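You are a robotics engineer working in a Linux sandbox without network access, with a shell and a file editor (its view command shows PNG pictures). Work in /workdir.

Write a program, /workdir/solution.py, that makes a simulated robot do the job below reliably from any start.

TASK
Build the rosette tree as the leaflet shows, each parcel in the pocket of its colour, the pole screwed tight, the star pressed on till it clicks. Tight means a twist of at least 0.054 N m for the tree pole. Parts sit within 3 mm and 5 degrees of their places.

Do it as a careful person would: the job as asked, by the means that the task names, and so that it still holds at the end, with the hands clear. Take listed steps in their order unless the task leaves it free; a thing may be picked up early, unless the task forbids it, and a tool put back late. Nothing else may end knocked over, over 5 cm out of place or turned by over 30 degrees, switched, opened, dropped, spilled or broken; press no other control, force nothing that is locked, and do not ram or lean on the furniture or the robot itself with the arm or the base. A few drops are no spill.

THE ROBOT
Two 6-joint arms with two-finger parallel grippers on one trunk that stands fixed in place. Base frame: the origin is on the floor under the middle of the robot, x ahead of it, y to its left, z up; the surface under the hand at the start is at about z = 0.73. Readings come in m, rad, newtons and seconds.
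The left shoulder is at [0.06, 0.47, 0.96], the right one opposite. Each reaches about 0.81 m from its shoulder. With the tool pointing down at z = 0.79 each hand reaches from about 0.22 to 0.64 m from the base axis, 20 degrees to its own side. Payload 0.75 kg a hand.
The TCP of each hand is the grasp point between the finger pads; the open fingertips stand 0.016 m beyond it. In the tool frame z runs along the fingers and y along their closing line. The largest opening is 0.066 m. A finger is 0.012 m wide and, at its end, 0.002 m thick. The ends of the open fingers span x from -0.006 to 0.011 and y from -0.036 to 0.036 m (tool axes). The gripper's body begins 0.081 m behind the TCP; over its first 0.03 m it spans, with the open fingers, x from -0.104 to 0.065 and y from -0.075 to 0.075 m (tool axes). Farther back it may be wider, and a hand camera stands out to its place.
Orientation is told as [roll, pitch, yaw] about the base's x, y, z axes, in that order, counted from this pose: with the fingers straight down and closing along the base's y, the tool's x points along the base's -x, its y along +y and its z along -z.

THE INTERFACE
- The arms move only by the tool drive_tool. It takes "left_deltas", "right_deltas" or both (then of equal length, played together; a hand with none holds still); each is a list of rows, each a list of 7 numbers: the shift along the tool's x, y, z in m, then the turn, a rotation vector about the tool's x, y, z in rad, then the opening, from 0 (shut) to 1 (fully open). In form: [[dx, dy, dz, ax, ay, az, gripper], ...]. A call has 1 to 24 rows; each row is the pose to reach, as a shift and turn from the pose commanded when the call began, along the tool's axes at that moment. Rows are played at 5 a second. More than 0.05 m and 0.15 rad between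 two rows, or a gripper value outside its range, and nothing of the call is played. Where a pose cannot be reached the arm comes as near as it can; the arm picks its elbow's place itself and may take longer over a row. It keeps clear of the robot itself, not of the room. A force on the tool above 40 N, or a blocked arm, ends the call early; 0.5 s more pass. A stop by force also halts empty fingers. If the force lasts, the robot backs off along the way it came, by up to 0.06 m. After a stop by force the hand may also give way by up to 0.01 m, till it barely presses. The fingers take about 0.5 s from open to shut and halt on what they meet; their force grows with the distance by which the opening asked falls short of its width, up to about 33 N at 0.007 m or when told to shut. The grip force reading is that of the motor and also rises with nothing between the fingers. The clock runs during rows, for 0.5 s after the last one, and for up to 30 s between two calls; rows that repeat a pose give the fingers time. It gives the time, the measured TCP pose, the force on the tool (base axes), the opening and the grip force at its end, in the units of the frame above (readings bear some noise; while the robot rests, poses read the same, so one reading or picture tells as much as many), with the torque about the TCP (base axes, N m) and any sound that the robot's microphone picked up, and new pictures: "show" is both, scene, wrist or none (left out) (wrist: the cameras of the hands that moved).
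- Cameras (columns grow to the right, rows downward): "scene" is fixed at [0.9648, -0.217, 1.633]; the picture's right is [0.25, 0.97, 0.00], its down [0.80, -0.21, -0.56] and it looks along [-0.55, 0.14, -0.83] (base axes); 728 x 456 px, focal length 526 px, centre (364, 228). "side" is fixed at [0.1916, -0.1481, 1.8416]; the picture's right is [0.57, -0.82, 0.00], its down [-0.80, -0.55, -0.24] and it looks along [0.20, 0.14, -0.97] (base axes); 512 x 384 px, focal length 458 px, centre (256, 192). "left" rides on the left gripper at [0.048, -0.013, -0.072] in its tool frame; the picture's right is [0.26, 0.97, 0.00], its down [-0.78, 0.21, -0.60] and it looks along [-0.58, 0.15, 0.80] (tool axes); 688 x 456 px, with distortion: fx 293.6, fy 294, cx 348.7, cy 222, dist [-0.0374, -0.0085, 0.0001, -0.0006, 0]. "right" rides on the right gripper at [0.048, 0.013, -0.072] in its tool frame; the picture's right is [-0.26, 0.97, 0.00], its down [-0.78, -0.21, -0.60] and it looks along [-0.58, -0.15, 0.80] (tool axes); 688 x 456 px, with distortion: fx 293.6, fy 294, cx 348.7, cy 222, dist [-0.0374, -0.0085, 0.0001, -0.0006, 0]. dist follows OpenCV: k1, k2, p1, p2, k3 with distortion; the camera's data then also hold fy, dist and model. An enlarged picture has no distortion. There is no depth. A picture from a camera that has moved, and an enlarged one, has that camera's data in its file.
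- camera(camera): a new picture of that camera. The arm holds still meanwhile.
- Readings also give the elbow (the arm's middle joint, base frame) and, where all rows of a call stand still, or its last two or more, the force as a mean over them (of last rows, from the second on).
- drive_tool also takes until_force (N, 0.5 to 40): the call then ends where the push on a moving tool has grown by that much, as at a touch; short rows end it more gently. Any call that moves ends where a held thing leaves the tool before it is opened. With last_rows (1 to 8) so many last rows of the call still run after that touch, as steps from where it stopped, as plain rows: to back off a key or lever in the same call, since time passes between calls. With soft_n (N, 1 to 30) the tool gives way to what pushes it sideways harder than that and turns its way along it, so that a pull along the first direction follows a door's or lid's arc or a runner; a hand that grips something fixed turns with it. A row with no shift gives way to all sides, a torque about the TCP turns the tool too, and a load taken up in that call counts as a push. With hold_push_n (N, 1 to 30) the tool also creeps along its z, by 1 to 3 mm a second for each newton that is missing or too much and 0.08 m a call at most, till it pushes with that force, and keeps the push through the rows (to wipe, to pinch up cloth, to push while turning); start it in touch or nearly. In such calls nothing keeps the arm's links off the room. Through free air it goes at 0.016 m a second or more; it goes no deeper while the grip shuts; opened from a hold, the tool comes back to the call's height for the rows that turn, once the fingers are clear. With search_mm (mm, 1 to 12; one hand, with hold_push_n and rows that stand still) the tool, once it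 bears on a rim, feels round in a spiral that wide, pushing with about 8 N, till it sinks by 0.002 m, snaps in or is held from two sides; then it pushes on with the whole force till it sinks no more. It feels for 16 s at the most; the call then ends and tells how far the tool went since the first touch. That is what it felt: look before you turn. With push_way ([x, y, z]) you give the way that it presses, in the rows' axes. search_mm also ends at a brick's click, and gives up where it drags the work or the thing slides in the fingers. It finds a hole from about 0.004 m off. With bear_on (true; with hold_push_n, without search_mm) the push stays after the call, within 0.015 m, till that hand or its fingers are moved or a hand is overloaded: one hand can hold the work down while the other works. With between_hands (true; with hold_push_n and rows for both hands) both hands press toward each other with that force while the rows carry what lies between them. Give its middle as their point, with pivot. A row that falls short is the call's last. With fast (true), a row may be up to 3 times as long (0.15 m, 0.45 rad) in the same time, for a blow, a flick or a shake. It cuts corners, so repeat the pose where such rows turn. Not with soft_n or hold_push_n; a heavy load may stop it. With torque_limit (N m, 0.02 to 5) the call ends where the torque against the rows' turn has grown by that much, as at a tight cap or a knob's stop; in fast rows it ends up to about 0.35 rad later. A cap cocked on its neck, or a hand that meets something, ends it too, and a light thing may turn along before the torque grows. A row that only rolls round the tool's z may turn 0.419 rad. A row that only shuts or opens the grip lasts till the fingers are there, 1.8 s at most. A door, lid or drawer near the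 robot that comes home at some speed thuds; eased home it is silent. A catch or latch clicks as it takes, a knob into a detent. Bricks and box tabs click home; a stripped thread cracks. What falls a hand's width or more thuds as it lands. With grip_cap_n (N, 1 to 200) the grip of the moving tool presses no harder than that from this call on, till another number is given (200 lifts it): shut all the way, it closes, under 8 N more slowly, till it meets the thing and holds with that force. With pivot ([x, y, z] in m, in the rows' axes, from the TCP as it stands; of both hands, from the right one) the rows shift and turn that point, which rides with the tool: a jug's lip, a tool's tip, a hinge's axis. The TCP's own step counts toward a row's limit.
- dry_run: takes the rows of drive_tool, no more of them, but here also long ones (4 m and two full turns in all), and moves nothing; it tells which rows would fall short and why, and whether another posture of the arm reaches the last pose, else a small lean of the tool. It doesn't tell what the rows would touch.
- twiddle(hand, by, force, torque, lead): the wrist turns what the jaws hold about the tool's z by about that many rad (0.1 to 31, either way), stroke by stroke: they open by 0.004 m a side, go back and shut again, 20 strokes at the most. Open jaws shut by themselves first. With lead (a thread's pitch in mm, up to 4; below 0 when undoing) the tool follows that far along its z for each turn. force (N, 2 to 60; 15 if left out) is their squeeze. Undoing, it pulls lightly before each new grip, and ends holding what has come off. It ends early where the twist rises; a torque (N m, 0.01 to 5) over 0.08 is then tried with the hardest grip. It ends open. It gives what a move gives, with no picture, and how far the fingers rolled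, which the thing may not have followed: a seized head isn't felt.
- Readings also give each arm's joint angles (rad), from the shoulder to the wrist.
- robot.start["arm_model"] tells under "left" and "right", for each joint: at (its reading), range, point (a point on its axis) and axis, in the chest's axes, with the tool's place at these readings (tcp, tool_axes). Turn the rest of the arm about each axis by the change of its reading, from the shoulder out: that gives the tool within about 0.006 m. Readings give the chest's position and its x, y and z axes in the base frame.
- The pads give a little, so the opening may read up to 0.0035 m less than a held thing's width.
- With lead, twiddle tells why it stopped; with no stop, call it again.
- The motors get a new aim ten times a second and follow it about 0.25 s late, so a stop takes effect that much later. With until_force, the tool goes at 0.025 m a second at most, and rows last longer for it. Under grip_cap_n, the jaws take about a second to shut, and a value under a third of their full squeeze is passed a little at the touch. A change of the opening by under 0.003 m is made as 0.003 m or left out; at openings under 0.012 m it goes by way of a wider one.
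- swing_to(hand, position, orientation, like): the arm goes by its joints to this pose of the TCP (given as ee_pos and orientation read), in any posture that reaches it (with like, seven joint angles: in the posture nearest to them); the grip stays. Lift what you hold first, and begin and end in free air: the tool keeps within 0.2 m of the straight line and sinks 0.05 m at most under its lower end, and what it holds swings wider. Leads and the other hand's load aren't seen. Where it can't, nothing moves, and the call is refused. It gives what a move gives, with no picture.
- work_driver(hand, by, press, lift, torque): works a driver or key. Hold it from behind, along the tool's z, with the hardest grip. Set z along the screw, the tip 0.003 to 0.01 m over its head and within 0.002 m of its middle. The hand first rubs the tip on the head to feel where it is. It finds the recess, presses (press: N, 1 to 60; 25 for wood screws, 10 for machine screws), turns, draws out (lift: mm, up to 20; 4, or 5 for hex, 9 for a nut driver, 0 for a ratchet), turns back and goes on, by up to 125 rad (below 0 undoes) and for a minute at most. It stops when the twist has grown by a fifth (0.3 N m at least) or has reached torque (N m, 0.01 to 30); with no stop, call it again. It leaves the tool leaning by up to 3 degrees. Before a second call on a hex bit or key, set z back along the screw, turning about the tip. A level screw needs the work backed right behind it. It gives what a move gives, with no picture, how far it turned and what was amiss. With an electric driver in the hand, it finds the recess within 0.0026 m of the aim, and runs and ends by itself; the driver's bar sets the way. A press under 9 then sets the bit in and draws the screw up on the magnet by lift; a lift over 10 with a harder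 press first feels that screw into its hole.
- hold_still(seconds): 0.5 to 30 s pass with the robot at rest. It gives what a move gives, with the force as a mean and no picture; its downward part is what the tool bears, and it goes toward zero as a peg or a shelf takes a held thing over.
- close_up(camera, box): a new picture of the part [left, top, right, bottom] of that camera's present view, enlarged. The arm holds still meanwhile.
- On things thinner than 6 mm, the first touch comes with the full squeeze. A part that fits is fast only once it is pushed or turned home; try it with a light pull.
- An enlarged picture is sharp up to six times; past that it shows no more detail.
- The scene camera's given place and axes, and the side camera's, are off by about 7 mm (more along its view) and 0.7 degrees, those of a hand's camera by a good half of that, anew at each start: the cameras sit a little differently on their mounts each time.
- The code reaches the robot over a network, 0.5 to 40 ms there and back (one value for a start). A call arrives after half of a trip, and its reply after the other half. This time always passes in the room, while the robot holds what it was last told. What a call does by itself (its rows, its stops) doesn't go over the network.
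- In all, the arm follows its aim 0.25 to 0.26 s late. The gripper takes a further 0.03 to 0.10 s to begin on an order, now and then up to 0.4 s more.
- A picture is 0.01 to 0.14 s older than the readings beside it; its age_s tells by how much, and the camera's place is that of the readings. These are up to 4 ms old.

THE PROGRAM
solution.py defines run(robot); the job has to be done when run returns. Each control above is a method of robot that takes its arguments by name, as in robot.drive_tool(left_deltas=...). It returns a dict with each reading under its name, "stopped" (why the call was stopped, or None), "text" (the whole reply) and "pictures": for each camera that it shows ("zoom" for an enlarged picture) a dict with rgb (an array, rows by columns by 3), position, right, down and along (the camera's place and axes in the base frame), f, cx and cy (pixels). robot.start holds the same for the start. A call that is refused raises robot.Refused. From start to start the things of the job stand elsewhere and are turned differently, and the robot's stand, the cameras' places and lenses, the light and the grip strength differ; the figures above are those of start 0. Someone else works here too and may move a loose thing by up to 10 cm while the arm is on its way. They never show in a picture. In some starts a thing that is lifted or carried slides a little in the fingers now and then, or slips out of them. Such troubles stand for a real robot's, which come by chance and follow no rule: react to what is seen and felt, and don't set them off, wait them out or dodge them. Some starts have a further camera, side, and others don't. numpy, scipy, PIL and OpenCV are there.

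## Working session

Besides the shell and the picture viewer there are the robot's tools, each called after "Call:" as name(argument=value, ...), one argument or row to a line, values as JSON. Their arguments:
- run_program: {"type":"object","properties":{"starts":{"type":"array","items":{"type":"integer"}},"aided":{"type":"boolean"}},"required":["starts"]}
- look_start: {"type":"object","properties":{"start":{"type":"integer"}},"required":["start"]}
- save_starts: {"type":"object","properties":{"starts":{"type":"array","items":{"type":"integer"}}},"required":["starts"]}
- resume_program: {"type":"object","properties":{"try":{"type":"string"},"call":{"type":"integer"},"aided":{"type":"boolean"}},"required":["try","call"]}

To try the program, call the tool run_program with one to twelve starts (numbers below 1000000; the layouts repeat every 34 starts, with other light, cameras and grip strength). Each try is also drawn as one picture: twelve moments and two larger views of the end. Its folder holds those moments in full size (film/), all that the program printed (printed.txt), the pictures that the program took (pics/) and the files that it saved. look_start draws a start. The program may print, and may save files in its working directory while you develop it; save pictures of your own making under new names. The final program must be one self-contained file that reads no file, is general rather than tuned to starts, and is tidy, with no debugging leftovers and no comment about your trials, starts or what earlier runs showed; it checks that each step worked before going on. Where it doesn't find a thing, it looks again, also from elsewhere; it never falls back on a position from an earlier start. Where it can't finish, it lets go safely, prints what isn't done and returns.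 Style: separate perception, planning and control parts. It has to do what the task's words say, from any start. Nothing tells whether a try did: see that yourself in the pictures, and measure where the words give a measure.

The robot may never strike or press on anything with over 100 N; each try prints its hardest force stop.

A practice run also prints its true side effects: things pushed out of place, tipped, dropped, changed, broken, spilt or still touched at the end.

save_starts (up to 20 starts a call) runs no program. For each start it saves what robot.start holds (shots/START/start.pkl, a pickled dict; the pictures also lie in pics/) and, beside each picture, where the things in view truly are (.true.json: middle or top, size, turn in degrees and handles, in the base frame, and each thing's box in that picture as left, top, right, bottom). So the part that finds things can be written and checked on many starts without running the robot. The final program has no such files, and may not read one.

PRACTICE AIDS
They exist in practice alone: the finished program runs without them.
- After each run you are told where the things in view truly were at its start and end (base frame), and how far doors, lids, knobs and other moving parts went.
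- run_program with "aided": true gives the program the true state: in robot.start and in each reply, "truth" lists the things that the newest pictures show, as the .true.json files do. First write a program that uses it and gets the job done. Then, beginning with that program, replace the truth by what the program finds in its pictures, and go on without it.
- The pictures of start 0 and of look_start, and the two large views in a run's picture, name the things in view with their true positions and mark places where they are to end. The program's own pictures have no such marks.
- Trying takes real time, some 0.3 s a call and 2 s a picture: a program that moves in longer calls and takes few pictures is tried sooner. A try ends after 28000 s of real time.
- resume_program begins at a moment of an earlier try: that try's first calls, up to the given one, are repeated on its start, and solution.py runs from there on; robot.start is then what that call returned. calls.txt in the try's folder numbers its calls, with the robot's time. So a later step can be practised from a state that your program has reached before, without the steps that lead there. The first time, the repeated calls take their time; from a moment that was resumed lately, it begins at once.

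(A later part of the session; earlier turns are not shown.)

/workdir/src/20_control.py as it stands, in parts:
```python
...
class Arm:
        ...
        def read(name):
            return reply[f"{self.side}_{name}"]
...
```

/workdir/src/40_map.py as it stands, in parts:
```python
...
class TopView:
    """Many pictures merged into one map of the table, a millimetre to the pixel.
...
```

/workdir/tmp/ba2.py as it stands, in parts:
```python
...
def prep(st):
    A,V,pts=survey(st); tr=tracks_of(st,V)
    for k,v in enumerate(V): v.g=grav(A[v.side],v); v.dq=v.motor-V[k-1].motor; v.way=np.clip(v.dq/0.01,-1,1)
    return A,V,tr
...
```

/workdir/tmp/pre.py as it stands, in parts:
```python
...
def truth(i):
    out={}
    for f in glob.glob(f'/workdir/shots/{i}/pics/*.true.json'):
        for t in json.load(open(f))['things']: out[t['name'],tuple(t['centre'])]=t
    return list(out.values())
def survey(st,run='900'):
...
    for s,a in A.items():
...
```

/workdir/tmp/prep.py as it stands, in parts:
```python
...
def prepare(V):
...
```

```bash
cd /workdir && cat src/15_shapes.py src/20_control.py
```

```text
# =============================================================================================
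# The shapes of the parts and of the hand
# =============================================================================================

class Solid:
    """A surface of quadrilaterals that knows which of its edges a camera sees.

    Each loft is a stack of closed rings, listed so that the outside is on the right when one
    walks along the rings' own way (counter-clockwise) with the next ring overhead. It comes with
    one material per band; bands whose material is None only hide other things.
    """

    def __init__(self, *lofts):
        quads, materials, edges, sides = [], [], [], []
        for rings, bands in lofts:
            count, first = rings.shape[1], len(quads)
            for k, j in itertools.product(range(len(bands)), range(count)):
                here, after = first + k * count + j, (j + 1) % count
                quads.append([rings[k, j], rings[k, after], rings[k + 1, after], rings[k + 1, j]])
                materials.append(bands[k])
                edges.append([rings[k, after], rings[k + 1, after]])
                sides.append([here, here - j + after])
                if k:
                    edges.append([rings[k, j], rings[k, after]])
                    sides.append([here, here - count])
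        self.quads, self.materials = np.array(quads), np.array(materials, object)
        normals = np.cross(self.quads[:, 2] - self.quads[:, 0], self.quads[:, 3] - self.quads[:, 1])
        self.areas, self.normals = np.linalg.norm(normals, axis=1) / 2, unit(normals)
        drawn = np.array([m is not None for m in materials])[np.array(sides)].all(1)
        self.edges, self.sides = np.array(edges)[drawn], np.array(sides)[drawn]
        self.sharp = (self.normals[self.sides[:, 0]] * self.normals[self.sides[:, 1]]).sum(1) < 0.8

    def facing(self, eye):
        return ((eye - self.quads[:, 0]) * self.normals).sum(1) > 0

    def hides(self, points, eye):
        """Which points lie behind this solid, seen from `eye`."""
        front = self.facing(eye)
        quads, normals, rays = self.quads[front] - eye, self.normals[front], points - eye
        walls = np.cross(np.roll(quads, -1, axis=1), quads)
        within = (rays @ walls.reshape(-1, 3).T).reshape(len(points), -1, 4).min(2) >= -1e-14
        return (within & (rays @ normals.T < (quads[:, 0] * normals).sum(1) - 1.5e-4)).any(1)

    def outline(self, eye, spacing):
        """Points and directions along the creases and contours that are seen from `eye`."""
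        front = self.facing(eye)[self.sides].sum(1)
        edges = self.edges[(front == 1) | (self.sharp & (front == 2))]
        spans = edges[:, 1] - edges[:, 0]
        ends = np.cumsum(np.linalg.norm(spans, axis=1))
        places = np.arange(spacing / 2, ends[-1], spacing)
        which = np.searchsorted(ends, places)
        along = unit(spans[which])
        points = edges[which, 1] - along * (ends[which] - places)[:, None]
        seen = ~self.hides(points, eye)
        return points[seen], along[seen]


def ring(xy, z):
    return np.c_[xy, np.full(len(xy), z)]


def lathe(profile, bands, count=24):
    """A loft round the z axis through (radius, height) points in millimetres, from the foot up."""
    angles = np.arange(count) * 2 * np.pi / count
    circle = np.c_[np.cos(angles), np.sin(angles)] * 2 / (1 + math.cos(np.pi / count))
    return np.array([ring(r * circle, z) for r, z in profile]) / 1000, bands


def prism(polygon, profile, bands, centre=(0, 0)):
    """A loft of a polygon through (scale, height) points, in millimetres."""
    return np.array([ring(scale * np.array(polygon) + centre, z) for scale, z in profile]) / 1000, bands


SQUARE = [(0.5, -0.5), (0.5, 0.5), (-0.5, 0.5), (-0.5, -0.5)]
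BORE = [(6.5, 0), (5.55, -0.95)]
POCKETS = [("blue", -1, -1), ("red", -1, 1), ("red", 1, -1), ("blue", 1, 1)]
POCKET_SPACING, POCKET_DEPTH = 0.036, 0.008
POLE_LENGTH, STUD_LENGTH = 0.230, 0.0065

# Each part's frame lies in the middle of its top; the star's at the mouth of its socket.
BEAD = Solid(lathe([(8.8, -10), (10.1, -8.5), (10.8, -6.7), (11, -5), (10.8, -3.3), (10.1, -1.5), (8.8, 0)]
                   + BORE + [(5.55, -9)], ["red"] * 7 + ["bore"] * 2))
TRUNK = Solid(lathe([(0, -50), (13, -50), (13, -0.2), (12.8, 0)] + BORE + [(5.55, -49)], ["brown"] * 4 + ["bore"] * 2))
CUP = Solid(lathe([(0, -32), (14, -32), (14, 0), (6.3, 0), (6.3, -20)], ["wood"] * 3 + ["bore"]))
POLE = Solid(lathe([(0, -236.5), (3, -236.5), (3, -230), (5, -230), (5, -1.8), (3.2, 0), (0, 0)],
                   ["steel"] * 2 + ["wood"] * 4))


def base_solid(size=120, pocket=27, spacing=36, depth=8, hole=3.5):
    lofts = [prism(SQUARE, [(size, -8), (size, 0), (size - 1, 0)], ["brown"] * 2),
             lathe([(8, 0), (hole, 0), (hole, -depth)], ["brown", "bore"])]
    for colour, *corner in POCKETS:
        rings, bands = prism(SQUARE, [(size / 2, 0), (pocket, 0), (pocket, -depth), (0, -depth)],
                             ["brown", "brown", colour], spacing * np.array(corner))
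        rings[0, :, :2] += (size / 4 - spacing) * np.array(corner) / 1000
        lofts.append((rings, bands))
    return Solid(*lofts)


BASE = base_solid()


def parcel_solid(colour):
    return Solid(prism(SQUARE, [(0, -24), (26, -24), (26, 0), (0, 0)], [colour] * 3))


def rosette_solid(colour, diameter):
    return Solid(lathe([(diameter / 2, -19), (11, -11), (11, 0)] + BORE + [(5.55, -14)],
                       [None, "wood", "wood", "bore", "bore"]))


def star_solid():
    angles = np.pi / 2 + np.arange(10) * np.pi / 5
    points = np.c_[np.cos(angles), np.sin(angles)] * np.tile([25, 12.3], 5)[:, None]
    rings, bands = prism(points, [(0, -4), (1, -4), (1, 4), (0, 4)], ["glitter"] * 3, (0, 27))
    socket = lathe([(5.3, 10), (5.3, 1), (6.3, 0), (9.7, 0), (9.7, 16), (0, 16)], ["bore"] * 2 + ["gold"] * 3)
    return Solid((rings[..., [2, 0, 1]], bands), socket)


STAR = star_solid()


def finger_lofts(width):
    """Both fingers at an opening, in the tool's frame."""
    sections = [(-72, -20, 20, 7.5, 29), (-52, -29, 28, 6.8, 28), (-34, -22.5, 17, 5.0, 25), (16.3, -1.6, 8.3, 0, 1.6)]
    rings = np.array([ring([(x1, y0), (x1, y1), (x0, y1), (x0, y0)], z) for z, x0, x1, y0, y1 in sections])
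    rings = np.r_[rings, rings[-1:] * 0 + rings[-1].mean(0)] / 1000 + [0, width / 2, 0]
    return [(side + [0, 0.001, 0], [None, None, "black", "black"]) for side in (rings, rings[:, ::-1] * [1, -1, 1])]
# =============================================================================================
# Control
# =============================================================================================

class Trouble(Exception):
    """A step did not go as planned."""


class Arm:
    """Moves one arm to true poses, making up for its encoder offsets, sag and friction.

    `motor` holds the joint angles as the motors read them, `q` the true ones.
    """

    ROW_SHIFT, ROW_TURN, ROW_JOINT = 0.04, 0.13, 0.2
    AT_REST = np.array([3, 3, 3, 8, 8, 8]) * 1e-4
    STIFFNESS = np.array([58, 300, 380, 60, 60, 20])

    def __init__(self, robot, side):
        self.robot, self.side = robot, side
        self.links = Linkage(robot.start["arm_model"][side], robot.start["chest position"])
        self.offsets, self.lens_error = np.zeros(6), Pose()
        self.learned_lag = {1: np.zeros(6), -1: np.zeros(6)}
        self.opening, self.sounds = FULL_OPENING, []
        self.note(robot.start)
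        self.aim, self.aim_joints = self.links.forward(self.motor), self.motor.copy()
        self.lens = View(robot.start["pictures"][side], side)
        self.mount = self.aim.inverse() @ self.lens.read

    # ----- readings

    def note(self, reply):
        """Takes over the readings of a reply; the fine TCP reading refines the coarse joints."""
        def read(name):
            return reply[f"{self.side}_{name}"]
        coarse = self.links.from_readings(read("joint angles"))
        model = self.links.forward(coarse)
        axes = Rotation.from_euler("xyz", read("orientation")).as_matrix() @ TOOL_DOWN
        miss = np.r_[read("ee_pos") - model.p, rot_log(axes @ model.R.T)]
        weights = 1 / np.array([1e-4] * 3 + [1.2e-3] * 3)
        J = self.links.jacobian(coarse) * weights[:, None]
        self.motor = coarse + np.linalg.solve(J.T @ J + np.eye(6) / 7e-4 ** 2, J.T @ (miss * weights))
        self.width, self.force = read("grip_width"), np.array(read("force"))
        self.sounds += [line for line in reply["text"].splitlines() if line.startswith("heard")]
        self.reply, self.rested = reply, False

    @property
    def q(self):
        return self.motor + self.offsets

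    @property
    def pose(self):
        return self.links.forward(self.q)

    def lag(self, q, way):
        """How far each joint stands from its command while it turns in the direction `way`."""
        _, _, tool, axes = self.links.chain(q)
        upper, fore = math.sin(q[1] + 0.2), math.sin(q[1] + q[2])
        _, hand, _, roll, pitch, _ = axes @ np.cross(UP, tool.R[:, 2])
        rising = np.array([-3.2, -3.3 + 8 * upper + 1.1 * fore + 3.5 * hand, -4.5 + 4.2 * fore + 1.7 * hand,
                           -3.5 + 4.9 * roll - 1.1 * abs(roll), -4.5 + 4.9 * pitch - 1.1 * abs(pitch), -4.5])
        falling = np.array([2.4, 5.6 + 28.8 * upper + 21.5 * fore + 4.9 * hand, 14 * fore - 1.9 * hand,
                            4.5 + 4.9 * roll + 1.1 * abs(roll), 2.8 + 4.9 * pitch + 1.1 * abs(pitch), 3.0])
        return ((rising / 1000 + self.learned_lag[1]) * (1 + way)
                + (falling / 1000 + self.learned_lag[-1]) * (1 - way)) / 2

    # ----- moves

    def play(self, commands, **options):
        """Plays motor commands, one a row, in as few calls as the row limits allow."""
        rows, last = [], self.aim
        for command in commands:
            pose = self.links.forward(command)
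            shift, turn = last.gap(pose)
            parts = int(max(shift / 0.049, turn / 0.147)) + 1
            rows += [last.towards(pose, k / parts) for k in range(1, parts)] + [pose]
            last = pose
        for first in range(0, len(rows), 24):
            batch, back = rows[first:first + 24], self.aim.inverse()
            deltas = [[*step.p, *rot_log(step.R), self.opening / FULL_OPENING] for step in (back @ row for row in batch)]
            self.note(self.robot.drive_tool(**{f"{self.side}_deltas": np.array(deltas).tolist()}, **options))
            self.aim, stop = batch[-1], self.reply["stopped"]
            if stop or "out of reach" in self.reply["text"]:
                self.swing(self.q)
                raise Trouble(f"the {self.side} arm did not get there: {stop or 'out of reach'}")
        self.aim_joints = np.array(commands[-1])

    def swing(self, q):
        """Goes by the joints to true angles; the command is known exactly after it."""
        command = q - self.offsets - self.lag(q, np.clip((q - self.q) / 0.01, -1, 1))
        pose = self.links.forward(command)
        angles = Rotation.from_matrix(pose.R @ TOOL_DOWN).as_euler("xyz")
        try:
            self.note(self.robot.swing_to(hand=self.side, position=pose.p.tolist(), orientation=angles.tolist(),
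                                          like=self.links.to_readings(command)))
        except self.robot.Refused as refusal:
            raise Trouble(f"the {self.side} arm cannot swing there: {refusal}") from None
        self.aim, self.aim_joints = pose, command

    def follow(self, path, pace=1.0, rest=1, **options):
        """Goes through true joint waypoints, leading each joint by its friction."""
        points = [self.q]
        for target in path:
            start = points[-1]
            probes = [self.links.forward(start + (target - start) * k / 4) for k in range(5)]
            shift, turn = 4 * np.max([a.gap(b) for a, b in zip(probes, probes[1:])], axis=0)
            size = max(shift / self.ROW_SHIFT, turn / self.ROW_TURN, np.abs(target - start).max() / self.ROW_JOINT)
            count = int(size / pace) + 1
            points += [start + (target - start) * k / count for k in range(1, count + 1)]
        commands = [q - self.offsets - self.lag(q, np.clip((q - before) / self.AT_REST / 2, -1, 1))
                    for before, q in zip(points, points[1:])]
        self.play(commands + commands[-1:] * rest, **options)

    def through(self, poses, **options):
        path = [self.q]
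        for pose in poses:
            path.append(self.links.inverse(pose, path[-1]))
            if path[-1] is None:
                raise Trouble(f"a pose is out of the {self.side} arm's reach")
        self.follow(path[1:], **options)

    def line(self, goal, **options):
        """Goes straight to a pose."""
        start = self.pose
        shift, turn = start.gap(goal)
        count = int(max(shift / 0.02, turn / 0.1)) + 1
        self.through([start.towards(goal, k / count) for k in range(1, count + 1)], **options)

    def nudge(self, goal, free=True):
        """One short step to a pose near by; in free air it also learns the joints' lag."""
        now, scale = self.pose, np.array([1, 1, 1, 0.06, 0.06, 0.06])
        miss = np.r_[goal.p - now.p, rot_log(goal.R @ now.R.T)]
        J = self.links.jacobian(self.q) * scale[:, None]
        step = np.linalg.solve(J.T @ J + 0.012 ** 2 * np.eye(6), J.T @ (miss * scale))
        way = np.sign(step) * (np.abs(step) > self.AT_REST)
        target = self.motor + step * np.abs(way)
        self.play([target - self.lag(self.q, way)] * 2)
        for sense, learned in self.learned_lag.items():
            learned[:3] += (0.5 * free * np.clip(self.motor - target, -0.008, 0.008) * (way == sense))[:3]
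        return self.pose.p - goal.p

    def relax(self):
        """Takes the strain out of the joints, so that they do not creep."""
        self.play([self.motor - self.lag(self.q, 0)])
        self.rested = True

    def grip(self, opening, rows=3, **options):
        """Sets the fingers' opening, in metres, and waits for them."""
        self.opening = opening
        self.play([self.aim_joints] * rows, **options)

    # ----- the hand's camera

    def true_camera(self, view):
        """Where the camera truly was when it took a picture."""
        mount = self.links.forward(view.motor).inverse() @ view.read
        return self.links.forward(view.motor + self.offsets) @ self.lens_error @ mount

    def camera_at(self, tool):
        """The hand's camera as it stands, or would stand, with the tool at a pose."""
        self.lens.pose = tool @ self.lens_error @ self.mount
        return self.lens

    def look(self, point=None, radius=None):
        """Takes a picture at rest, enlarged to a radius round a point if those are given."""
        if not self.rested:
            self.relax()
        if point is None:
            reply = self.robot.camera(camera=self.side)
        else:
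            lens = self.camera_at(self.pose)
            size = np.array(lens.size)
            zoom = np.clip(size[1] / 2 / lens.K[0, 0] * np.linalg.norm(point - lens.pose.p) / radius, 1, 6)
            corner = np.clip(lens.project(point) - size / zoom / 2, 0, size - size / zoom)
            reply = self.robot.close_up(camera=self.side, box=np.r_[corner, corner + size / zoom].astype(int).tolist())
        view = View(reply["pictures"][self.side if point is None else "zoom"], self.side)
        view.motor, view.tool, view.width = self.motor, self.pose, self.width
        view.pose = self.true_camera(view)
        view.screens = [(Solid(*finger_lofts(self.width + 0.001)), view.tool)]
        return view
```

```bash
cd /workdir && cat src/30_views.py src/35_fit.py src/40_map.py
```

```text
# =============================================================================================
# Perception: pictures and self-calibration
# =============================================================================================

class View:
    """A picture with its camera; `read` is the camera's pose as told, `pose` the true one."""

    def __init__(self, picture, side):
        self.side = side
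        self.rgb = np.ascontiguousarray(picture["rgb"])
        f = picture["f"]
        self.K = np.array([[f, 0, picture["cx"]], [0, picture.get("fy", f), picture["cy"]], [0, 0, 1.0]])
        self.dist = np.array(picture.get("dist", np.zeros(5)), float)
        axes = np.array([picture["right"], picture["down"], picture["along"]]).T
        self.read = self.pose = Pose(Rotation.from_matrix(axes).as_matrix(), picture["position"])
        self.size = self.rgb.shape[1::-1]
        self.screens, self.cache = [], {}

    def blurred(self, sigma):
        level = max(-1, round(2 * math.log2(sigma)))
        if level not in self.cache:
            self.cache[level] = cv2.GaussianBlur(self.rgb.astype(np.float32), (0, 0), 2 ** (level / 2))
        return self.cache[level]

    def project(self, points):
        """Pixels of world points; those behind or far beside the camera land outside."""
        local = (np.asarray(points) - self.pose.p) @ self.pose.R
        xy = local[..., :2] / np.maximum(local[..., 2:], 1e-4)
        r2 = np.minimum((xy ** 2).sum(-1, keepdims=True), 3.0)
        xy = xy * (1 + r2 * (self.dist[0] + r2 * self.dist[1]))
        return xy * [self.K[0, 0], self.K[1, 1]] + self.K[:2, 2]

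    def normalised(self, pixels):
        pixels = np.asarray(pixels, float).reshape(-1, 1, 2)
        return cv2.undistortPointsIter(pixels, self.K, self.dist, None, None, (3, 20, 1e-9))[:, 0]

    def rays(self, pixels):
        xy = self.normalised(pixels)
        return unit(np.c_[xy, np.ones(len(xy))]) @ self.pose.R.T

    def onto_level(self, pixels, height):
        rays = self.rays(pixels)
        return self.pose.p + rays * ((height - self.pose.p[2]) / rays[:, 2:])

    def inside(self, pixels, border=0):
        return ((pixels >= border) & (pixels <= np.array(self.size) - 1 - border)).all(-1)


def find_features(view, sift):
    """SIFT features away from the black fingers: normalised places and descriptors."""
    grey = cv2.cvtColor(view.rgb, cv2.COLOR_RGB2GRAY)
    bright = np.percentile(grey, 80)
    dark = (cv2.GaussianBlur(view.rgb.max(2), (0, 0), 1.5) < 0.33 * bright).astype(np.uint8)
    dark = cv2.dilate(cv2.morphologyEx(dark, cv2.MORPH_OPEN, np.ones((15, 15))), np.ones((17, 17)))
    keys, descriptors = sift.detectAndCompute(cv2.convertScaleAbs(grey, alpha=140 / bright), 1 - dark)
    return view.normalised([k.pt for k in keys]), np.sqrt(descriptors / descriptors.sum(1, keepdims=True))


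def match_features(first, second):
    """Index pairs of features that look alike and agree on one relative pose."""
    distance = np.sqrt(np.maximum(2 - 2 * first[1] @ second[1].T, 0))
    best, nearest = distance.argmin(1), np.partition(distance, 1, axis=1)
    mutual = distance.argmin(0)[best] == np.arange(len(best))
    a = np.flatnonzero((nearest[:, 0] < 0.78 * nearest[:, 1]) & mutual)
    if len(a) < 16:
        return []
    _, agree = cv2.findEssentialMat(first[0][a], second[0][best[a]], np.eye(3), cv2.USAC_FAST, 0.99, 0.003, 300)
    if agree is None or agree.sum() < 12:
        return []
    a = a[agree.ravel() > 0]
    return zip(a, best[a])


def find_tracks(views):
    """Features seen in three views or more, as arrays: view index, track index, normalised place."""
    sift = cv2.SIFT_create(1000, contrastThreshold=0.02, enable_precise_upscale=True)
    features = [find_features(view, sift) for view in views]
    track_of = {}
    for i, j in itertools.combinations(range(len(views)), 2):
        for a, b in match_features(features[i], features[j]):
            one, other = track_of.setdefault((i, a), {i: a}), track_of.setdefault((j, b), {j: b})
            if not one.keys() & other.keys():
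                one.update(other)
                track_of.update(dict.fromkeys(other.items(), one))
    tracks = [t for t in {id(t): t for t in track_of.values()}.values() if len(t) >= 3]
    seen = [(i, k, features[i][0][a]) for k, track in enumerate(tracks) for i, a in track.items()]
    return tuple(np.array(column) for column in zip(*seen))


def sum_by(index, values):
    total = np.zeros((index.max() + 1,) + values.shape[1:])
    np.add.at(total, index, values)
    return total


def calibrate(arms, views):
    """Finds each arm's encoder offsets and its camera's mounting error by bundle adjustment.

    Gives the features' places in the world and the median miss in pixels.
    """
    view_of, track_of, seen = find_tracks(views)
    prior = np.tile([0.03, 0.02, 0.02, 0.06, 0.06, 0.06] + [0.004] * 3 + [0.007] * 2, len(arms))

    def cameras(x):
        for arm, error in zip(arms.values(), x.reshape(len(arms), -1)):
            arm.offsets, arm.lens_error = error[:6].copy(), Pose(rot_exp([*error[9:], 0]), error[6:9])
        poses = [arms[v.side].true_camera(v) for v in views]
        return np.array([c.p for c in poses]), np.array([c.R for c in poses])

    x = np.zeros(len(prior))
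    P, R = cameras(x)
    rays = unit(np.einsum("nij,nj->ni", R[view_of], np.c_[seen, np.ones(len(seen))]))
    across = np.eye(3) - rays[:, :, None] * rays[:, None, :]
    points = np.linalg.solve(sum_by(track_of, across + 1e-3 * np.eye(3)),
                             sum_by(track_of, across @ P[view_of][..., None] + 1e-3 * (P[view_of] + 0.4 * rays)[..., None]))[..., 0]
    f = views[0].K[0, 0]
    for step in range(14):
        P, R = cameras(x)
        moves = [cameras(x + 1e-6 * e) for e in np.eye(len(x))]
        by_error = np.stack([np.c_[p - P, rot_log(r @ R.transpose(0, 2, 1))] for p, r in moves], -1) / 1e-6
        offset = points[track_of] - P[view_of]
        local = np.einsum("nji,nj->ni", R[view_of], offset)
        depth = np.maximum(local[:, 2:], 0.03)
        miss = (local[:, :2] / depth - seen) * f
        slope = np.concatenate([np.tile(np.eye(2), (len(miss), 1, 1)), -(local[:, :2] / depth)[..., None]], 2)
        J_point = f / depth[..., None] * slope @ R[view_of].transpose(0, 2, 1)
        J_error = np.concatenate([-J_point, np.cross(J_point, offset[:, None])], 2) @ by_error[view_of]
        size = np.linalg.norm(miss, axis=1)
        weight = ((local[:, 2] > 0.03) / (1 + (size / max(0.6, 16 * 0.6 ** step)) ** 2) / 0.25)[:, None, None]
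        to_error, to_point = (weight * J_error).transpose(0, 2, 1), (weight * J_point).transpose(0, 2, 1)
        inverse = np.linalg.inv(sum_by(track_of, to_point @ J_point) + 100 * np.eye(3))
        coupling, pull = sum_by(track_of, to_error @ J_point), sum_by(track_of, to_point @ miss[..., None])
        reduced = coupling @ inverse
        H = (to_error @ J_error).sum(0) + np.diag(prior ** -2) - (reduced @ coupling.transpose(0, 2, 1)).sum(0)
        g = (to_error @ miss[..., None]).sum(0)[:, 0] + x / prior ** 2 - (reduced @ pull).sum(0)[:, 0]
        change = -np.linalg.solve(H, g)
        points -= (inverse @ (pull + (change @ coupling)[..., None]))[..., 0]
        x += change
    for view, p, r in zip(views, *cameras(x)):
        view.pose, view.tool = Pose(r, p), arms[view.side].links.forward(view.motor + arms[view.side].offsets)
    return points[sum_by(track_of, 1.0 * (size < 1)) >= 3], np.median(size)
# =============================================================================================
# Perception: fitting a shape's edges to pictures
# =============================================================================================

def sample(image, pixels):
    pixels = pixels.astype(np.float32)
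    return cv2.remap(image, pixels[..., 0], pixels[..., 1], cv2.INTER_LINEAR, borderMode=cv2.BORDER_REPLICATE)


class Edges:
    """A solid's outline in one view: pixels, their normals, and how they follow a change of pose."""

    def __init__(self, solid, pose, view, spacing, screens):
        eye = view.pose.p
        points, along = solid.outline(pose.inverse().apply(eye), spacing)
        points, along = pose.apply(points), along @ pose.R.T
        pixels = view.project(points)
        seen = view.inside(pixels, 4)
        for screen, place in screens:
            back = place.inverse()
            seen &= ~screen.hides(back.apply(points), back.apply(eye))
        points, along, self.pixels = points[seen], along[seen], pixels[seen]
        slope = (view.project(points[:, None] + 1e-5 * np.eye(3)) - self.pixels[:, None]) / 1e-5
        self.by_pose = np.concatenate([slope, np.cross((points - pose.p)[:, :, None], slope, axis=1)], 1)
        tangent = np.einsum("ni,nij->nj", along, slope)
        self.normals = unit(tangent[:, ::-1] * [1, -1] + 1e-9)
        self.scale = view.K[0, 0] / np.linalg.norm(points - eye, axis=1)
        self.weights = np.minimum(np.linalg.norm(tangent, axis=1) / self.scale, 1)
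        self.view = view

    def profiles(self, reach, count=15):
        """The strength of the picture's edges at offsets, in pixels, across the outline."""
        step = max(0.5, reach * np.median(self.scale) / count)
        image = self.view.blurred(0.8 * step)
        offsets = np.arange(-count - 1, count + 2) * step
        colours = sample(image, self.pixels[:, None] + offsets[:, None] * self.normals[:, None])
        change = colours[:, 2:] - colours[:, :-2]
        change = np.linalg.norm(change + 1.5 * (change - change.mean(2, keepdims=True)), axis=2)
        return offsets[1:-1], change, colours.mean(2)[:, 1:-1] + 25

    def find(self, reach):
        """For each point the offset of the likeliest edge, and its weight."""
        offsets, change, brightness = self.profiles(reach)
        strength = change / brightness
        strength = strength / (strength + 0.25)
        peak = (change[:, 1:-1] >= change[:, :-2]) & (change[:, 1:-1] > change[:, 2:])
        score = (strength ** 2 * np.exp(-2 * (offsets / offsets[-1]) ** 2))[:, 1:-1] * peak
        rows, best = np.arange(len(score)), score.argmax(1) + 1
        a, b, c = (change[rows, best + k] for k in (-1, 0, 1))
        fine = np.clip(0.5 * (c - a) / np.maximum(2 * b - a - c, 1e-6), -0.5, 0.5)
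        return offsets[best] + fine * (offsets[1] - offsets[0]), strength[rows, best] * peak.any(1)

    def evidence(self, changes, grain):
        """How well the outline lies on edges after each of many small changes of pose."""
        step = max(1.0, grain * np.median(self.scale))
        image = self.view.blurred(0.7 * step)
        pixels = self.pixels + np.einsum("ki,nij->knj", changes, self.by_pose)
        one, other = (sample(image, pixels + side * step * self.normals) for side in (-1, 1))
        change = one - other
        change = np.linalg.norm(change + 1.5 * (change - change.mean(2, keepdims=True)), axis=2)
        strength = change / ((one + other).mean(2) / 2 + 25)
        return (strength / (strength + 0.5) * self.view.inside(pixels)) @ self.weights


class Fit:
    """A solid's pose as found in some views; `support` is the share of its outline that is there."""

    def __init__(self, solid, views, pose, spread, spacing=0.001, screens=()):
        """`spread` is how far the pose may be from the guess: shifts and turns in base axes."""
        self.solid, self.views, self.spacing = solid, views, spacing
        self.guess = self.pose = pose
        self.prior = np.diag(np.array(spread, float) ** -2) if np.ndim(spread) == 1 else spread
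        self.screens = [[*screens, *view.screens] for view in views]
        self.support = self.score = 0.0

    def edges(self):
        found = [Edges(self.solid, self.pose, v, self.spacing, s) for v, s in zip(self.views, self.screens)]
        return [edges for edges in found if len(edges.pixels)]

    def move(self, change):
        self.pose = Pose(rot_exp(change[3:]) @ self.pose.R, self.pose.p + change[:3])

    def search(self, radius, grain, axes=np.eye(3)[:2]):
        """Tries all shifts within a radius along two axes."""
        steps = np.arange(-int(radius / grain), int(radius / grain) + 1) * grain
        shifts = np.array([s for s in itertools.product(steps, steps) if math.hypot(*s) <= radius]) @ axes
        changes, edges = np.c_[shifts, 0 * shifts], self.edges()
        if edges:
            scores = sum(e.evidence(changes, grain) for e in edges) / sum(e.weights.sum() for e in edges)
            self.move(changes[scores.argmax()])
            self.score, self.guess = scores.max(), self.pose
        return self

    def refine(self, reaches=(0.002, 0.0012, 0.0007, 0.0005)):
        for reach in reaches:
            edges = self.edges()
            if not edges:
                break
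            found = [e.find(reach) for e in edges]
            scale = np.concatenate([e.scale for e in edges])
            miss = np.concatenate([offsets for offsets, _ in found]) / scale
            strength = np.concatenate([strength for _, strength in found])
            share = np.concatenate([e.weights for e in edges])
            J = np.concatenate([np.einsum("nij,nj->ni", e.by_pose, e.normals) for e in edges]) / scale[:, None]
            drift = np.r_[self.pose.p - self.guess.p, rot_log(self.pose.R @ self.guess.R.T)]
            change, noise = np.zeros(6), np.hypot(0.0002, 1 / scale)
            for width in (0.6, 0.4, 0.3, 0.25):
                left = miss - J @ change
                weight = share * strength / noise ** 2 / (1 + (left / np.maximum(width * reach, 0.5 / scale)) ** 2) ** 2
                self.information = J.T @ (weight[:, None] * J) + self.prior
                change = np.linalg.solve(self.information, J.T @ (weight * miss) - self.prior @ drift)
            self.move(change)
            there = (np.abs(miss - J @ change) < noise) & (strength > 0.25)
            self.support, self.length = there @ share / share.sum(), share.sum() * self.spacing
        return self
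# =============================================================================================
# Perception: the table seen from above
# =============================================================================================

class TopView:
    """Many pictures merged into one map of the table, a millimetre to the pixel.

    Colours are logarithms, counted from those of the mat: `red` is red over green, `blue` blue
    over green and `light` the brightness. Things are sharp at the height that the map is made for.
    """

    CORNER, SHAPE, COARSE = np.array([0.14, -0.70]), (720, 1280), 8

    def __init__(self, views, height):
        rows, columns = (np.arange(0, n, self.COARSE) + (self.COARSE - 1) / 2 for n in self.SHAPE)
        xy = self.place(np.stack(np.meshgrid(rows, columns, indexing="ij"), -1))
        points = np.concatenate([xy, np.full(xy.shape[:2] + (1,), height)], -1)
        colours, self.weight = np.zeros(self.SHAPE + (3,), np.float32), np.zeros(self.SHAPE, np.float32)
        for view in views:
            rays = points - view.pose.p
            distance = np.linalg.norm(rays, axis=2)
            pixels = self.fine(view.project(points))
            weight = sample(view.clear, pixels) * self.fine((rays[..., 2] / distance) ** 6 / distance ** 3)
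            colours += sample(view.logarithm, pixels) * weight[..., None]
            self.weight += weight
        colours /= self.weight[..., None] + 1e-6
        self.light, self.red, self.blue = colours.mean(2), *(colours[..., k] - colours[..., 1] for k in (0, 2))

    def fine(self, grid):
        return cv2.resize(grid.astype(np.float32), self.SHAPE[::-1])

    @classmethod
    def place(cls, cell):
        return cls.CORNER + np.asarray(cell) / 1000

    @classmethod
    def cell(cls, place):
        return (np.asarray(place)[..., :2] - cls.CORNER) * 1000
```

```bash
cd /workdir && cat tmp/pre.py tmp/prep.py dev/s1.py dev/devtools.py dev/build.sh tmp/show.py
```

```text
import glob
for f in sorted(glob.glob('/workdir/src/*.py')): exec(open(f).read())
exec(open('/workdir/dev/devtools.py').read())
exec(open('/workdir/dev/plot.py').read())
import json
class FakeRobot:
    def __init__(s,i): s.start=pickle.load(open(f'/workdir/shots/{i}/start.pkl','rb'))
def ortho(v,origin,ex,ey,xr,yr,s=4000,step=0.01,gain=1.0,grid_on=True):
    xs=np.arange(xr[0],xr[1],1/s); ys=np.arange(yr[0],yr[1],1/s)
    P=np.array(origin)+xs[None,:,None]*np.array(ex)+ys[:,None,None]*np.array(ey)
    px=v.project(P).astype(np.float32)
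    im=cv2.remap(v.rgb[...,::-1],px[...,0],px[...,1],cv2.INTER_CUBIC)
    if gain!=1: im=(255*(im/255.)**(1/gain)).astype(np.uint8)
    im=np.ascontiguousarray(im)
    if grid_on:
        ov=im.copy()
        for x in np.arange(np.ceil(xr[0]/step),xr[1]/step):
            c=int(round((x*step-xr[0])*s)); cv2.line(ov,(c,0),(c,im.shape[0]),(0,255,255) if x else (0,0,255),1)
        for y in np.arange(np.ceil(yr[0]/step),yr[1]/step):
            c=int(round((y*step-yr[0])*s)); cv2.line(ov,(0,c),(im.shape[1],c),(0,255,255) if y else (0,0,255),1)
        im=cv2.addWeighted(im,0.65,ov,0.35,0)
        for x in np.arange(np.ceil(xr[0]/step),xr[1]/step): cv2.putText(im,'%g'%round(x*step*1e3,1),(int((x*step-xr[0])*s)-8,10),0,0.35,(255,255,255))
        for y in np.arange(np.ceil(yr[0]/step),yr[1]/step): cv2.putText(im,'%g'%round(y*step*1e3,1),(0,int((y*step-yr[0])*s)+3),0,0.35,(255,255,255))
    return im
def tri(vs,pxs):
    A=np.zeros((3,3)); b=np.zeros(3)
    for v,p in zip(vs,pxs):
        r=v.rays([p])[0]; M=np.eye(3)-np.outer(r,r); A+=M; b+=M@v.pose.p
    X=np.linalg.solve(A,b); return X,[np.linalg.norm(v.project(X)-p).round(1) for v,p in zip(vs,pxs)]
def circ(v,pxs,z):
    P=v.onto_level(pxs,z)[:,:2]; s=np.linalg.lstsq(np.c_[2*P,np.ones(len(P))],(P**2).sum(1),rcond=None)[0]
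    return s[:2],2e3*np.sqrt(s[2]+s[:2]@s[:2])
def draw(fit,k=0,crop=True,size=460,col=(0,255,255),im=None):
    v=fit.views[k]; e=Edges(fit.solid,fit.pose,v,fit.spacing,fit.screens[k]); im=np.ascontiguousarray(v.rgb[...,::-1])
    lo,hi=(np.maximum(e.pixels.min(0)-25,0).astype(int),np.minimum(e.pixels.max(0)+25,v.size).astype(int)) if crop and len(e.pixels) else (np.zeros(2,int),np.array(v.size))
    s=size/max(hi-lo); im=cv2.resize(im[lo[1]:hi[1],lo[0]:hi[0]],None,fx=s,fy=s,interpolation=cv2.INTER_CUBIC)
    for p in (e.pixels-lo+0.5)*s-0.5: cv2.circle(im,tuple((p*16).astype(int).tolist()),12,col,-1,cv2.LINE_AA,4)
    return np.ascontiguousarray(im[::-1,::-1])
def tell(n,f): 
    C=np.sqrt(np.diag(np.linalg.inv(f.information))) if hasattr(f,'information') else np.zeros(6)
    print(n,(f.pose.p*1e3).round(2),'tilt',np.degrees(f.pose.R[:2,2]).round(2),'sup %.2f sc %.2f'%(f.support,f.score),'sd',(C[:3]*1e3).round(2),np.degrees(C[3:]).round(1))
def big_set(st):
    fn=f'/workdir/tmp/big{st}.pkl'
    if os.path.exists(fn): return load_views(fn)
    run=f'/workdir/runs/004_start{st}'
    L=pickle.load(open(run+'/log.pkl','rb')); fs=[f for f in sorted(glob.glob(run+'/pics/*.png')) if not f.split('/')[-1].startswith('000')]
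    arms={s:Arm(FakeRobot(st),s) for s in('left','right')}; views=[]
    for r,f in zip([r for r in L if r['tag']=='pic'],fs):
        v=View(dict(r['pic'],rgb=cv2.imread(f)[...,::-1]),r['cam']); v.motor=arms[v.side].links.from_readings(r['q']); v.width=0.066; views.append(v)
    pts,m=calibrate(arms,views[::2])
    for v in views: v.pose=arms[v.side].true_camera(v); v.tool=arms[v.side].links.forward(v.motor+arms[v.side].offsets)
    save_views(fn,views,pts=pts,cal={s:np.r_[a.offsets,a.lens_error.p,rot_log(a.lens_error.R)] for s,a in arms.items()}); return load_views(fn)
def solve_dims(make,x0,groups,reach=0.0008,sp=0.001,S=[.01,.01,.01,.1,.1,.1],rounds=4,free=None):
    """groups: list of (views, pose). Gauss-Newton on the dimensions with a pose per group."""
    x=np.array(x0,float); poses=[p for _,p in groups]; free=range(len(x)) if free is None else free
    for it in range(rounds):
        solid=make(*x); H=np.eye(len(x))*1.0; g=np.zeros(len(x)); alts=[make(*(x+0.01*np.eye(len(x))[k])) for k in range(len(x))]
        for gi,(vs,_) in enumerate(groups):
            f=Fit(solid,vs,poses[gi],S,sp).refine((2*reach,reach,reach)); poses[gi]=f.pose; Js=[];ms=[];ws=[]
            for e in f.edges():
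                off,st=e.find(reach); v=e.view
                # nearest model edge for each point
                A,B=[v.project(f.pose.apply(solid.edges[:,k])) for k in(0,1)]; d=B-A
                t=np.clip(((e.pixels[:,None]-A)*d).sum(2)/((d*d).sum(1)+1e-9),0,1); dist=np.linalg.norm(A+t[...,None]*d-e.pixels[:,None],axis=2)
                front=solid.facing(f.pose.inverse().apply(v.pose.p))[solid.sides].sum(1); dist[:,~((front==1)|(solid.sharp&(front==2)))]=1e9
                w=dist.argmin(1); t=t[np.arange(len(w)),w][:,None]
                def px(s): return v.project(f.pose.apply(s.edges[w,0]*(1-t)+s.edges[w,1]*t))
                Jx=np.stack([((px(a)-px(solid))*e.normals).sum(1)/0.01*(k in free) for k,a in enumerate(alts)],1)
                Js.append(np.c_[np.einsum("nij,nj->ni",e.by_pose,e.normals),Jx]/e.scale[:,None]); m=off/e.scale; ms.append(m)
                ws.append(st*e.weights/np.hypot(0.0002,1/e.scale)**2/(1+(m/np.maximum(0.4*reach,0.7/e.scale))**2)**2)
            J=np.concatenate(Js);m=np.concatenate(ms);w=np.concatenate(ws); N=J.T@(w[:,None]*J); b=J.T@(w*m); Ci=np.linalg.inv(N[:6,:6]+f.prior)
            H+=N[6:,6:]-N[6:,:6]@Ci@N[:6,6:]; g+=b[6:]-N[6:,:6]@Ci@b[:6]
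        x+=np.linalg.solve(H,g)
    print('dims',x.round(2),'sd',np.sqrt(np.diag(np.linalg.inv(H))).round(2),[(p.p*1e3).round(1) for p in poses]); return x,poses
def truth(i):
    out={}
    for f in glob.glob(f'/workdir/shots/{i}/pics/*.true.json'):
        for t in json.load(open(f))['things']: out[t['name'],tuple(t['centre'])]=t
    return list(out.values())
def survey(st,run='900'):
    d=load_views(f'/workdir/data/{run}_start{st}/cal.pkl'); A={s:Arm(FakeRobot(st),s) for s in('left','right')}
    for s,a in A.items():
        c=d['cal'][s]; a.offsets=c[:6]; a.lens_error=Pose(rot_exp(c[9:]),c[6:9])
    return A,d['views'],d['pts']
def tracks_of(st,views):
    fn=f'/workdir/tmp/trk{st}.pkl'
    if not os.path.exists(fn): pickle.dump(find_tracks(views),open(fn,'wb'))
    return pickle.load(open(fn,'rb'))
exec(open('tmp/pre.py').read())
import time
def prepare(V):
    C=np.random.default_rng(0).uniform([0.35,-0.25,0.739],[0.6,0.1,0.739],(3000,3)); bal={}
    for v in V:
        m=np.ones(v.size[::-1],np.uint8); m[[0,-1]]=0; m[:,[0,-1]]=0
        for solid,pose in v.screens:
            for q in v.project(pose.apply(solid.quads)): cv2.fillConvexPoly(m,np.clip(q,-3000,3000).astype(np.int32),0)
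        v.clear=np.clip((cv2.distanceTransform(m,cv2.DIST_L2,3)-10)/40,0,1)**2; v.logarithm=np.log(v.rgb.astype(np.float32)+6)
    for s in('left','right'):
        L=[]
        for v in V:
            if v.side==s:
                px=v.project(C)[None]; L.append(sample(v.logarithm,px)[sample(v.clear,px)>0.5])
        L=np.concatenate(L); bal[s]=np.median(L-L[:,1:2],0)
    for v in V: v.logarithm-=bal[v.side]; v.logarithm-=np.percentile(v.logarithm[::4,::4].mean(2)[v.clear[::4,::4]>0],70)
CAL=[((0.30,0.42,1.02),0.0,-0.25),((0.42,0.54,0.98),-0.2,0.0),((0.54,0.42,1.06),0.1,0.0),((0.42,0.42,0.98),0.5,0.0),((0.42,0.30,0.92),1.1,0.3),((0.35,0.25,0.87),0.6,0.2),((0.23,0.3,0.98),0.0,-0.3),((0.33,0.22,0.98),0.2,-0.2),((0.28,0.0,0.93),0.9,0.1),((0.36,0.05,0.95),0.1,0.15),((0.40,0.12,0.90),0.9,0.6),((0.40,0.2,1.02),0.2,0.8),
 ((0.5,0.2,1.07),0.3,0.1),((0.5,0.1,1.07),0.7,0.4),((0.58,0.32,1.07),0.4,0.15)]
def park(a):
    s=1 if a.side=='left' else -1
    return a.links.inverse(Pose(tool_axes(0,0.3),[0.25,0.5*s,1.1]))
def run(robot):
    robot=Rec(robot); t0=time.time()
    A={s:Arm(robot,s) for s in('left','right')}; views=[]
    for a in A.values(): a.swing(park(a))
    for a in A.values():
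        s=1 if a.side=='left' else -1
        for p,h,l in CAL:
            a.swing(a.links.inverse(Pose(tool_axes(-s*h,l),np.array(p)*[1,s,1]))); m=a.motor; views.append(a.look()); views[-1].drift=(a.links.forward(m)@a.mount).gap(views[-1].read)
        a.swing(park(a))
    t1=time.time(); pts,m=calibrate(A,views); print(len(pts),round(m,3),round(t1-t0),round(time.time()-t1),np.abs([v.drift for v in views]).max().round(4))
    save_views('cal.pkl',views,pts=pts,cal={s:np.r_[a.offsets,a.lens_error.p,rot_log(a.lens_error.R)] for s,a in A.items()})
import pickle, time, os, sys
np.set_printoptions(precision=4, suppress=True, linewidth=200)
class Rec:
    """records calls"""
    def __init__(s, robot): s._r=robot; s.start=robot.start; s.Refused=robot.Refused; s.log=[]; s.n=0
    def __getattr__(s, name):
        f=getattr(s._r,name)
        def call(**kw):
            r=f(**kw); s.n+=1
            with open('calls.log','a') as o:
                o.write(f"#{s.n} {name} "+str({k:(len(v) if k.endswith('deltas') else v) for k,v in kw.items()})[:200]+' | '+' ; '.join(l for l in r.get('text','').split('\n') if not l.startswith(('left_','right_','chest')))+'\n')
            return r
        return call
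def view_pack(v):
    d={k:x for k,x in v.__dict__.items() if k not in('cache','screens')}
    for k in list(d):
        if isinstance(d[k],Pose): d[k]=('pose',d[k].R,d[k].p)
    d['rgb']=cv2.imencode('.png',v.rgb)[1]
    return d
def view_unpack(d):
    v=View.__new__(View); v.__dict__.update({k:(Pose(x[1],x[2]) if isinstance(x,tuple) and len(x)==3 and isinstance(x[0],str) else x) for k,x in d.items()}); v.rgb=cv2.imdecode(d['rgb'],1); v.cache={}; v.screens=[(Solid(*finger_lofts(v.width)),v.tool)] if hasattr(v,'width') else []; return v
def save_views(name, views, **extra): pickle.dump(dict(views=[view_pack(v) for v in views], **extra), open(name,'wb'))
def load_views(name):
    d=pickle.load(open(name,'rb')); d['views']=[view_unpack(v) for v in d['views']]; return d
#!/bin/bash
# usage: build.sh [dev files...]
cd /workdir
python3 - "$@" <<'P'
import glob,sys
parts=[open(f).read().strip('\n') for f in sorted(glob.glob('src/*.py'))]
if len(sys.argv)>1: parts+=[open('dev/devtools.py').read()]+[open(f).read() for f in sys.argv[1:]]
open('solution.py','w').write('\n\n\n'.join(parts)+'\n')
P
python3 -m py_compile solution.py
exec(open('tmp/pre.py').read())
# usage: show.py run cols scale crop [names...]
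run=sorted(glob.glob('runs/*'))[-1] if sys.argv[1]=='last' else glob.glob(f'runs/{int(sys.argv[1]):03d}_*')[0]; cols=int(sys.argv[2]); sc=float(sys.argv[3]); cr=float(sys.argv[4])
d=load_views(run+'/shots.pkl'); ims=[]
for n,v in zip(d['names'],d['views']):
    if len(sys.argv)>5 and not any(n==a or (a.endswith('*') and n.startswith(a[:-1])) for a in sys.argv[5:]): continue
    im=(255*(v.rgb[::-1,::-1,::-1]/255.)**0.65).astype(np.uint8); h,w=im.shape[:2]; a,b=int(h*(1-cr)/2),int(w*(1-cr)/2); im=im[a:h-a,b:w-b]
    im=cv2.resize(np.ascontiguousarray(im),None,fx=sc,fy=sc,interpolation=cv2.INTER_AREA); cv2.putText(im,str(n),(4,14),0,0.5,(0,255,255)); ims.append(im)
grid(ims,cols)
```

```bash
cd /workdir && cat dev/plot.py dev/s2.py | head -120; cat > tmp/d0.py <<'E'
exec(open('tmp/prep.py').read())
ims=[]
for st in (3,16):
    A,V,pts=survey(st); prepare(V); t=time.time(); T=TopView(V,0.75); print(time.time()-t)
    im=np.exp(np.stack([T.light+T.blue-(T.red+T.blue)/3,T.light-(T.red+T.blue)/3,T.light+T.red-(T.red+T.blue)/3],-1))
    im=(np.clip(im*0.7,0,1)**0.7*255).astype(np.uint8)[::-1,::-1]
    ims.append(np.ascontiguousarray(im))
cv2.imwrite('tmp/a.png',np.concatenate(ims,0))
for t in truth(3): print(t)
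E
python3 tmp/d0.py | cut -c1-260
```

```text
import cv2,numpy as np
COL=[(200,0,0),(0,0,220),(0,150,0),(0,140,200),(150,0,150),(100,100,100)]
def plot(series,w=750,h=240,title=''):
    im=np.full((h,w,3),255,np.uint8)
    series=[(np.arange(len(s)),np.array(s,float)) if not isinstance(s,tuple) else (np.array(s[0],float),np.array(s[1],float)) for s in series]
    x0=min(s[0].min() for s in series);x1=max(s[0].max() for s in series);y0=min(np.nanmin(s[1]) for s in series);y1=max(np.nanmax(s[1]) for s in series)+1e-12
    X=lambda x:(50+(x-x0)/(x1-x0+1e-12)*(w-60)); Y=lambda y:(h-15-(y-y0)/(y1-y0)*(h-30))
    for v in np.linspace(y0,y1,5): cv2.line(im,(50,int(Y(v))),(w,int(Y(v))),(225,)*3); cv2.putText(im,'%.4g'%v,(0,int(Y(v))+4),0,0.38,(0,0,0))
    for v in np.linspace(x0,x1,6): cv2.putText(im,'%.4g'%v,(int(X(v))-15,h-2),0,0.38,(0,0,0))
    for k,(x,y) in enumerate(series):
        ok=np.isfinite(y); P=np.c_[X(x[ok]),Y(y[ok])].astype(np.int32); cv2.polylines(im,[P],False,COL[k%6],1,cv2.LINE_AA)
        for p in P: cv2.circle(im,tuple(p.tolist()),1,COL[k%6],-1)
    cv2.putText(im,title,(60,12),0,0.45,(0,0,0)); return im
def grid(ims,cols,path='/workdir/tmp/a.png',size=None):
    if size: ims=[cv2.resize(i,size,interpolation=cv2.INTER_AREA) for i in ims]
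    h=max(i.shape[0] for i in ims); w=max(i.shape[1] for i in ims)
    ims=[cv2.copyMakeBorder(i,0,h-i.shape[0],0,w-i.shape[1],cv2.BORDER_CONSTANT) for i in ims]
    while len(ims)%cols: ims.append(ims[0]*0)
    cv2.imwrite(path,np.vstack([np.hstack(ims[k:k+cols]) for k in range(0,len(ims),cols)]))
CAL=[((0.30,0.42,1.02),0.0,-0.25),((0.42,0.54,0.98),-0.2,0.0),((0.54,0.42,1.06),0.1,0.0),((0.42,0.42,0.98),0.5,0.0),((0.42,0.30,0.92),1.1,0.3),((0.35,0.25,0.87),0.6,0.2),((0.23,0.3,0.98),0.0,-0.3),((0.33,0.22,0.98),0.2,-0.2),((0.28,0.0,0.93),0.9,0.1),((0.36,0.05,0.95),0.1,0.15),((0.40,0.12,0.90),0.9,0.6),((0.40,0.2,1.02),0.2,0.8),
 ((0.5,0.2,1.07),0.3,0.1),((0.5,0.1,1.07),0.7,0.4),((0.58,0.32,1.07),0.4,0.15)]
def park(a):
    s=1 if a.side=='left' else -1
    return a.links.inverse(Pose(tool_axes(0,0.3),[0.25,0.5*s,1.1]))

def run(robot):
    robot=Rec(robot)
    A={s:Arm(robot,s) for s in('left','right')}; views=[]
    for a in A.values(): a.swing(park(a))
    a=A['right']
    def shot(tag):
        v=a.look(); v.tag=tag; v.cmd=a.aim_joints.copy(); v.wrench=np.r_[a.force,a.reply['right_ft_torque']]; views.append(v)
    for p,h,l in CAL[3:]:
        a.swing(a.links.inverse(Pose(tool_axes(h,l),np.array(p)*[1,-1,1]))); shot('cal')
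    q0=a.links.inverse(Pose(tool_axes(0.6,0.15),[0.36,-0.15,0.93])); a.swing(q0); shot('home'); base=a.aim_joints.copy()
    for j in range(6):
        for d in (-0.1,-0.04,0,0.03,0.02,0.01,0,-0.01,-0.03,-0.02,-0.01,0):
            a.play([base+d*np.eye(6)[j]*(1.5 if j==1 else 1)]*3); shot('small%d'%j)
    for j,amp in((0,0.35),(3,0.6),(4,0.5),(5,1.4)):
        for d in (-1.2,-1,-0.75,-0.5,-0.25,0,0.25,0.5,0.75,1,0.5,0):
            a.follow([base+amp*d*np.eye(6)[j]],rest=2); shot('big%d'%j)
    save_views('cal.pkl',views)
0.6886904239654541
0.7257416248321533
{'name': 'red toy parcel', 'centre': [0.36, -0.045, 0.751], 'size': [0.026, 0.026, 0.024], 'yaw': 138.0, 'tilt': 0, 'foot_top_z': [0.739, 0.763], 'box': [89, -47, 151, 10]}
{'name': 'blue toy parcel', 'centre': [0.41, 0.05, 0.751], 'size': [0.026, 0.026, 0.024], 'yaw': 132.0, 'tilt': 0, 'foot_top_z': [0.739, 0.763], 'box': [196, 52, 243, 94]}
{'name': 'red toy parcel', 'centre': [0.304, 0.112, 0.751], 'size': [0.026, 0.026, 0.024], 'yaw': 97.0, 'tilt': 0, 'foot_top_z': [0.739, 0.763], 'box': [288, -57, 326, -9]}
{'name': 'blue toy parcel', 'centre': [0.405, -0.138, 0.751], 'size': [0.026, 0.026, 0.024], 'yaw': -164.0, 'tilt': 0, 'foot_top_z': [0.739, 0.763], 'box': [3, -9, 60, 35]}
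{'name': 'tree trunk', 'centre': [0.568, 0.137, 0.764], 'size': [0.026, 0.026, 0.05], 'yaw': 136.0, 'tilt': 0, 'foot_top_z': [0.739, 0.789], 'box': [261, 207, 289, 246]}
{'name': 'giant green rosette', 'centre': [0.589, 0.347, 0.75], 'size': [0.136, 0.129, 0.024], 'yaw': 149.0, 'tilt': 7, 'foot_top_z': [0.727, 0.773], 'box': [369, 226, 438, 292]}
{'name': 'red spacer bead', 'centre': [0.292, 0.214, 0.741], 'size': [0.022, 0.022, 0.01], 'yaw': -148.0, 'tilt': 47, 'foot_top_z': [0.727, 0.755], 'box': [409, -15, 433, 12]}
{'name': 'huge cream rosette', 'centre': [0.635, -0.324, 0.751], 'size': [0.122, 0.116, 0.024], 'yaw': -113.0, 'tilt': 0, 'foot_top_z': [0.739, 0.763], 'box': [-65, 117, -10, 193]}
{'name': 'red spacer bead', 'centre': [0.384, 0.227, 0.744], 'size': [0.022, 0.022, 0.01], 'yaw': -6.0, 'tilt': 0, 'foot_top_z': [0.739, 0.749], 'box': [385, 92, 405, 114]}
{'name': 'large green rosette', 'centre': [0.492, -0.167, 0.75], 'size': [0.107, 0.102, 0.023], 'yaw': -90.0, 'tilt': 0, 'foot_top_z': [0.739, 0.762], 'box': [-25, 30, 79, 142]}
{'name': 'red spacer bead', 'centre': [0.307, 0.295, 0.744], 'size': [0.022, 0.022, 0.01], 'yaw': -32.0, 'tilt': 0, 'foot_top_z': [0.739, 0.749], 'box': [477, 36, 502, 63]}
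{'name': 'medium cream rosette', 'centre': [0.492, 0.14, 0.75], 'size': [0.093, 0.088, 0.022], 'yaw': -90.0, 'tilt': 0, 'foot_top_z': [0.739, 0.761], 'box': [256, 128, 331, 201]}
{'name': 'red spacer bead', 'centre': [0.411, 0.102, 0.744], 'size': [0.022, 0.022, 0.01], 'yaw': -67.0, 'tilt': 0, 'foot_top_z': [0.739, 0.749], 'box': [263, 78, 285, 101]}
{'name': 'small green rosette', 'centre': [0.454, -0.294, 0.75], 'size': [0.078, 0.075, 0.021], 'yaw': 75.0, 'tilt': 0, 'foot_top_z': [0.739, 0.76], 'box': [-47, 21, -21, 78]}
{'name': 'red spacer bead', 'centre': [0.402, -0.001, 0.744], 'size': [0.022, 0.022, 0.01], 'yaw': -95.0, 'tilt': 0, 'foot_top_z': [0.739, 0.749], 'box': [159, 33, 185, 60]}
{'name': 'little cream rosette', 'centre': [0.418, 0.354, 0.746], 'size': [0.064, 0.061, 0.021], 'yaw': 117.0, 'tilt': 11, 'foot_top_z': [0.728, 0.764], 'box': [451, 138, 503, 187]}
```

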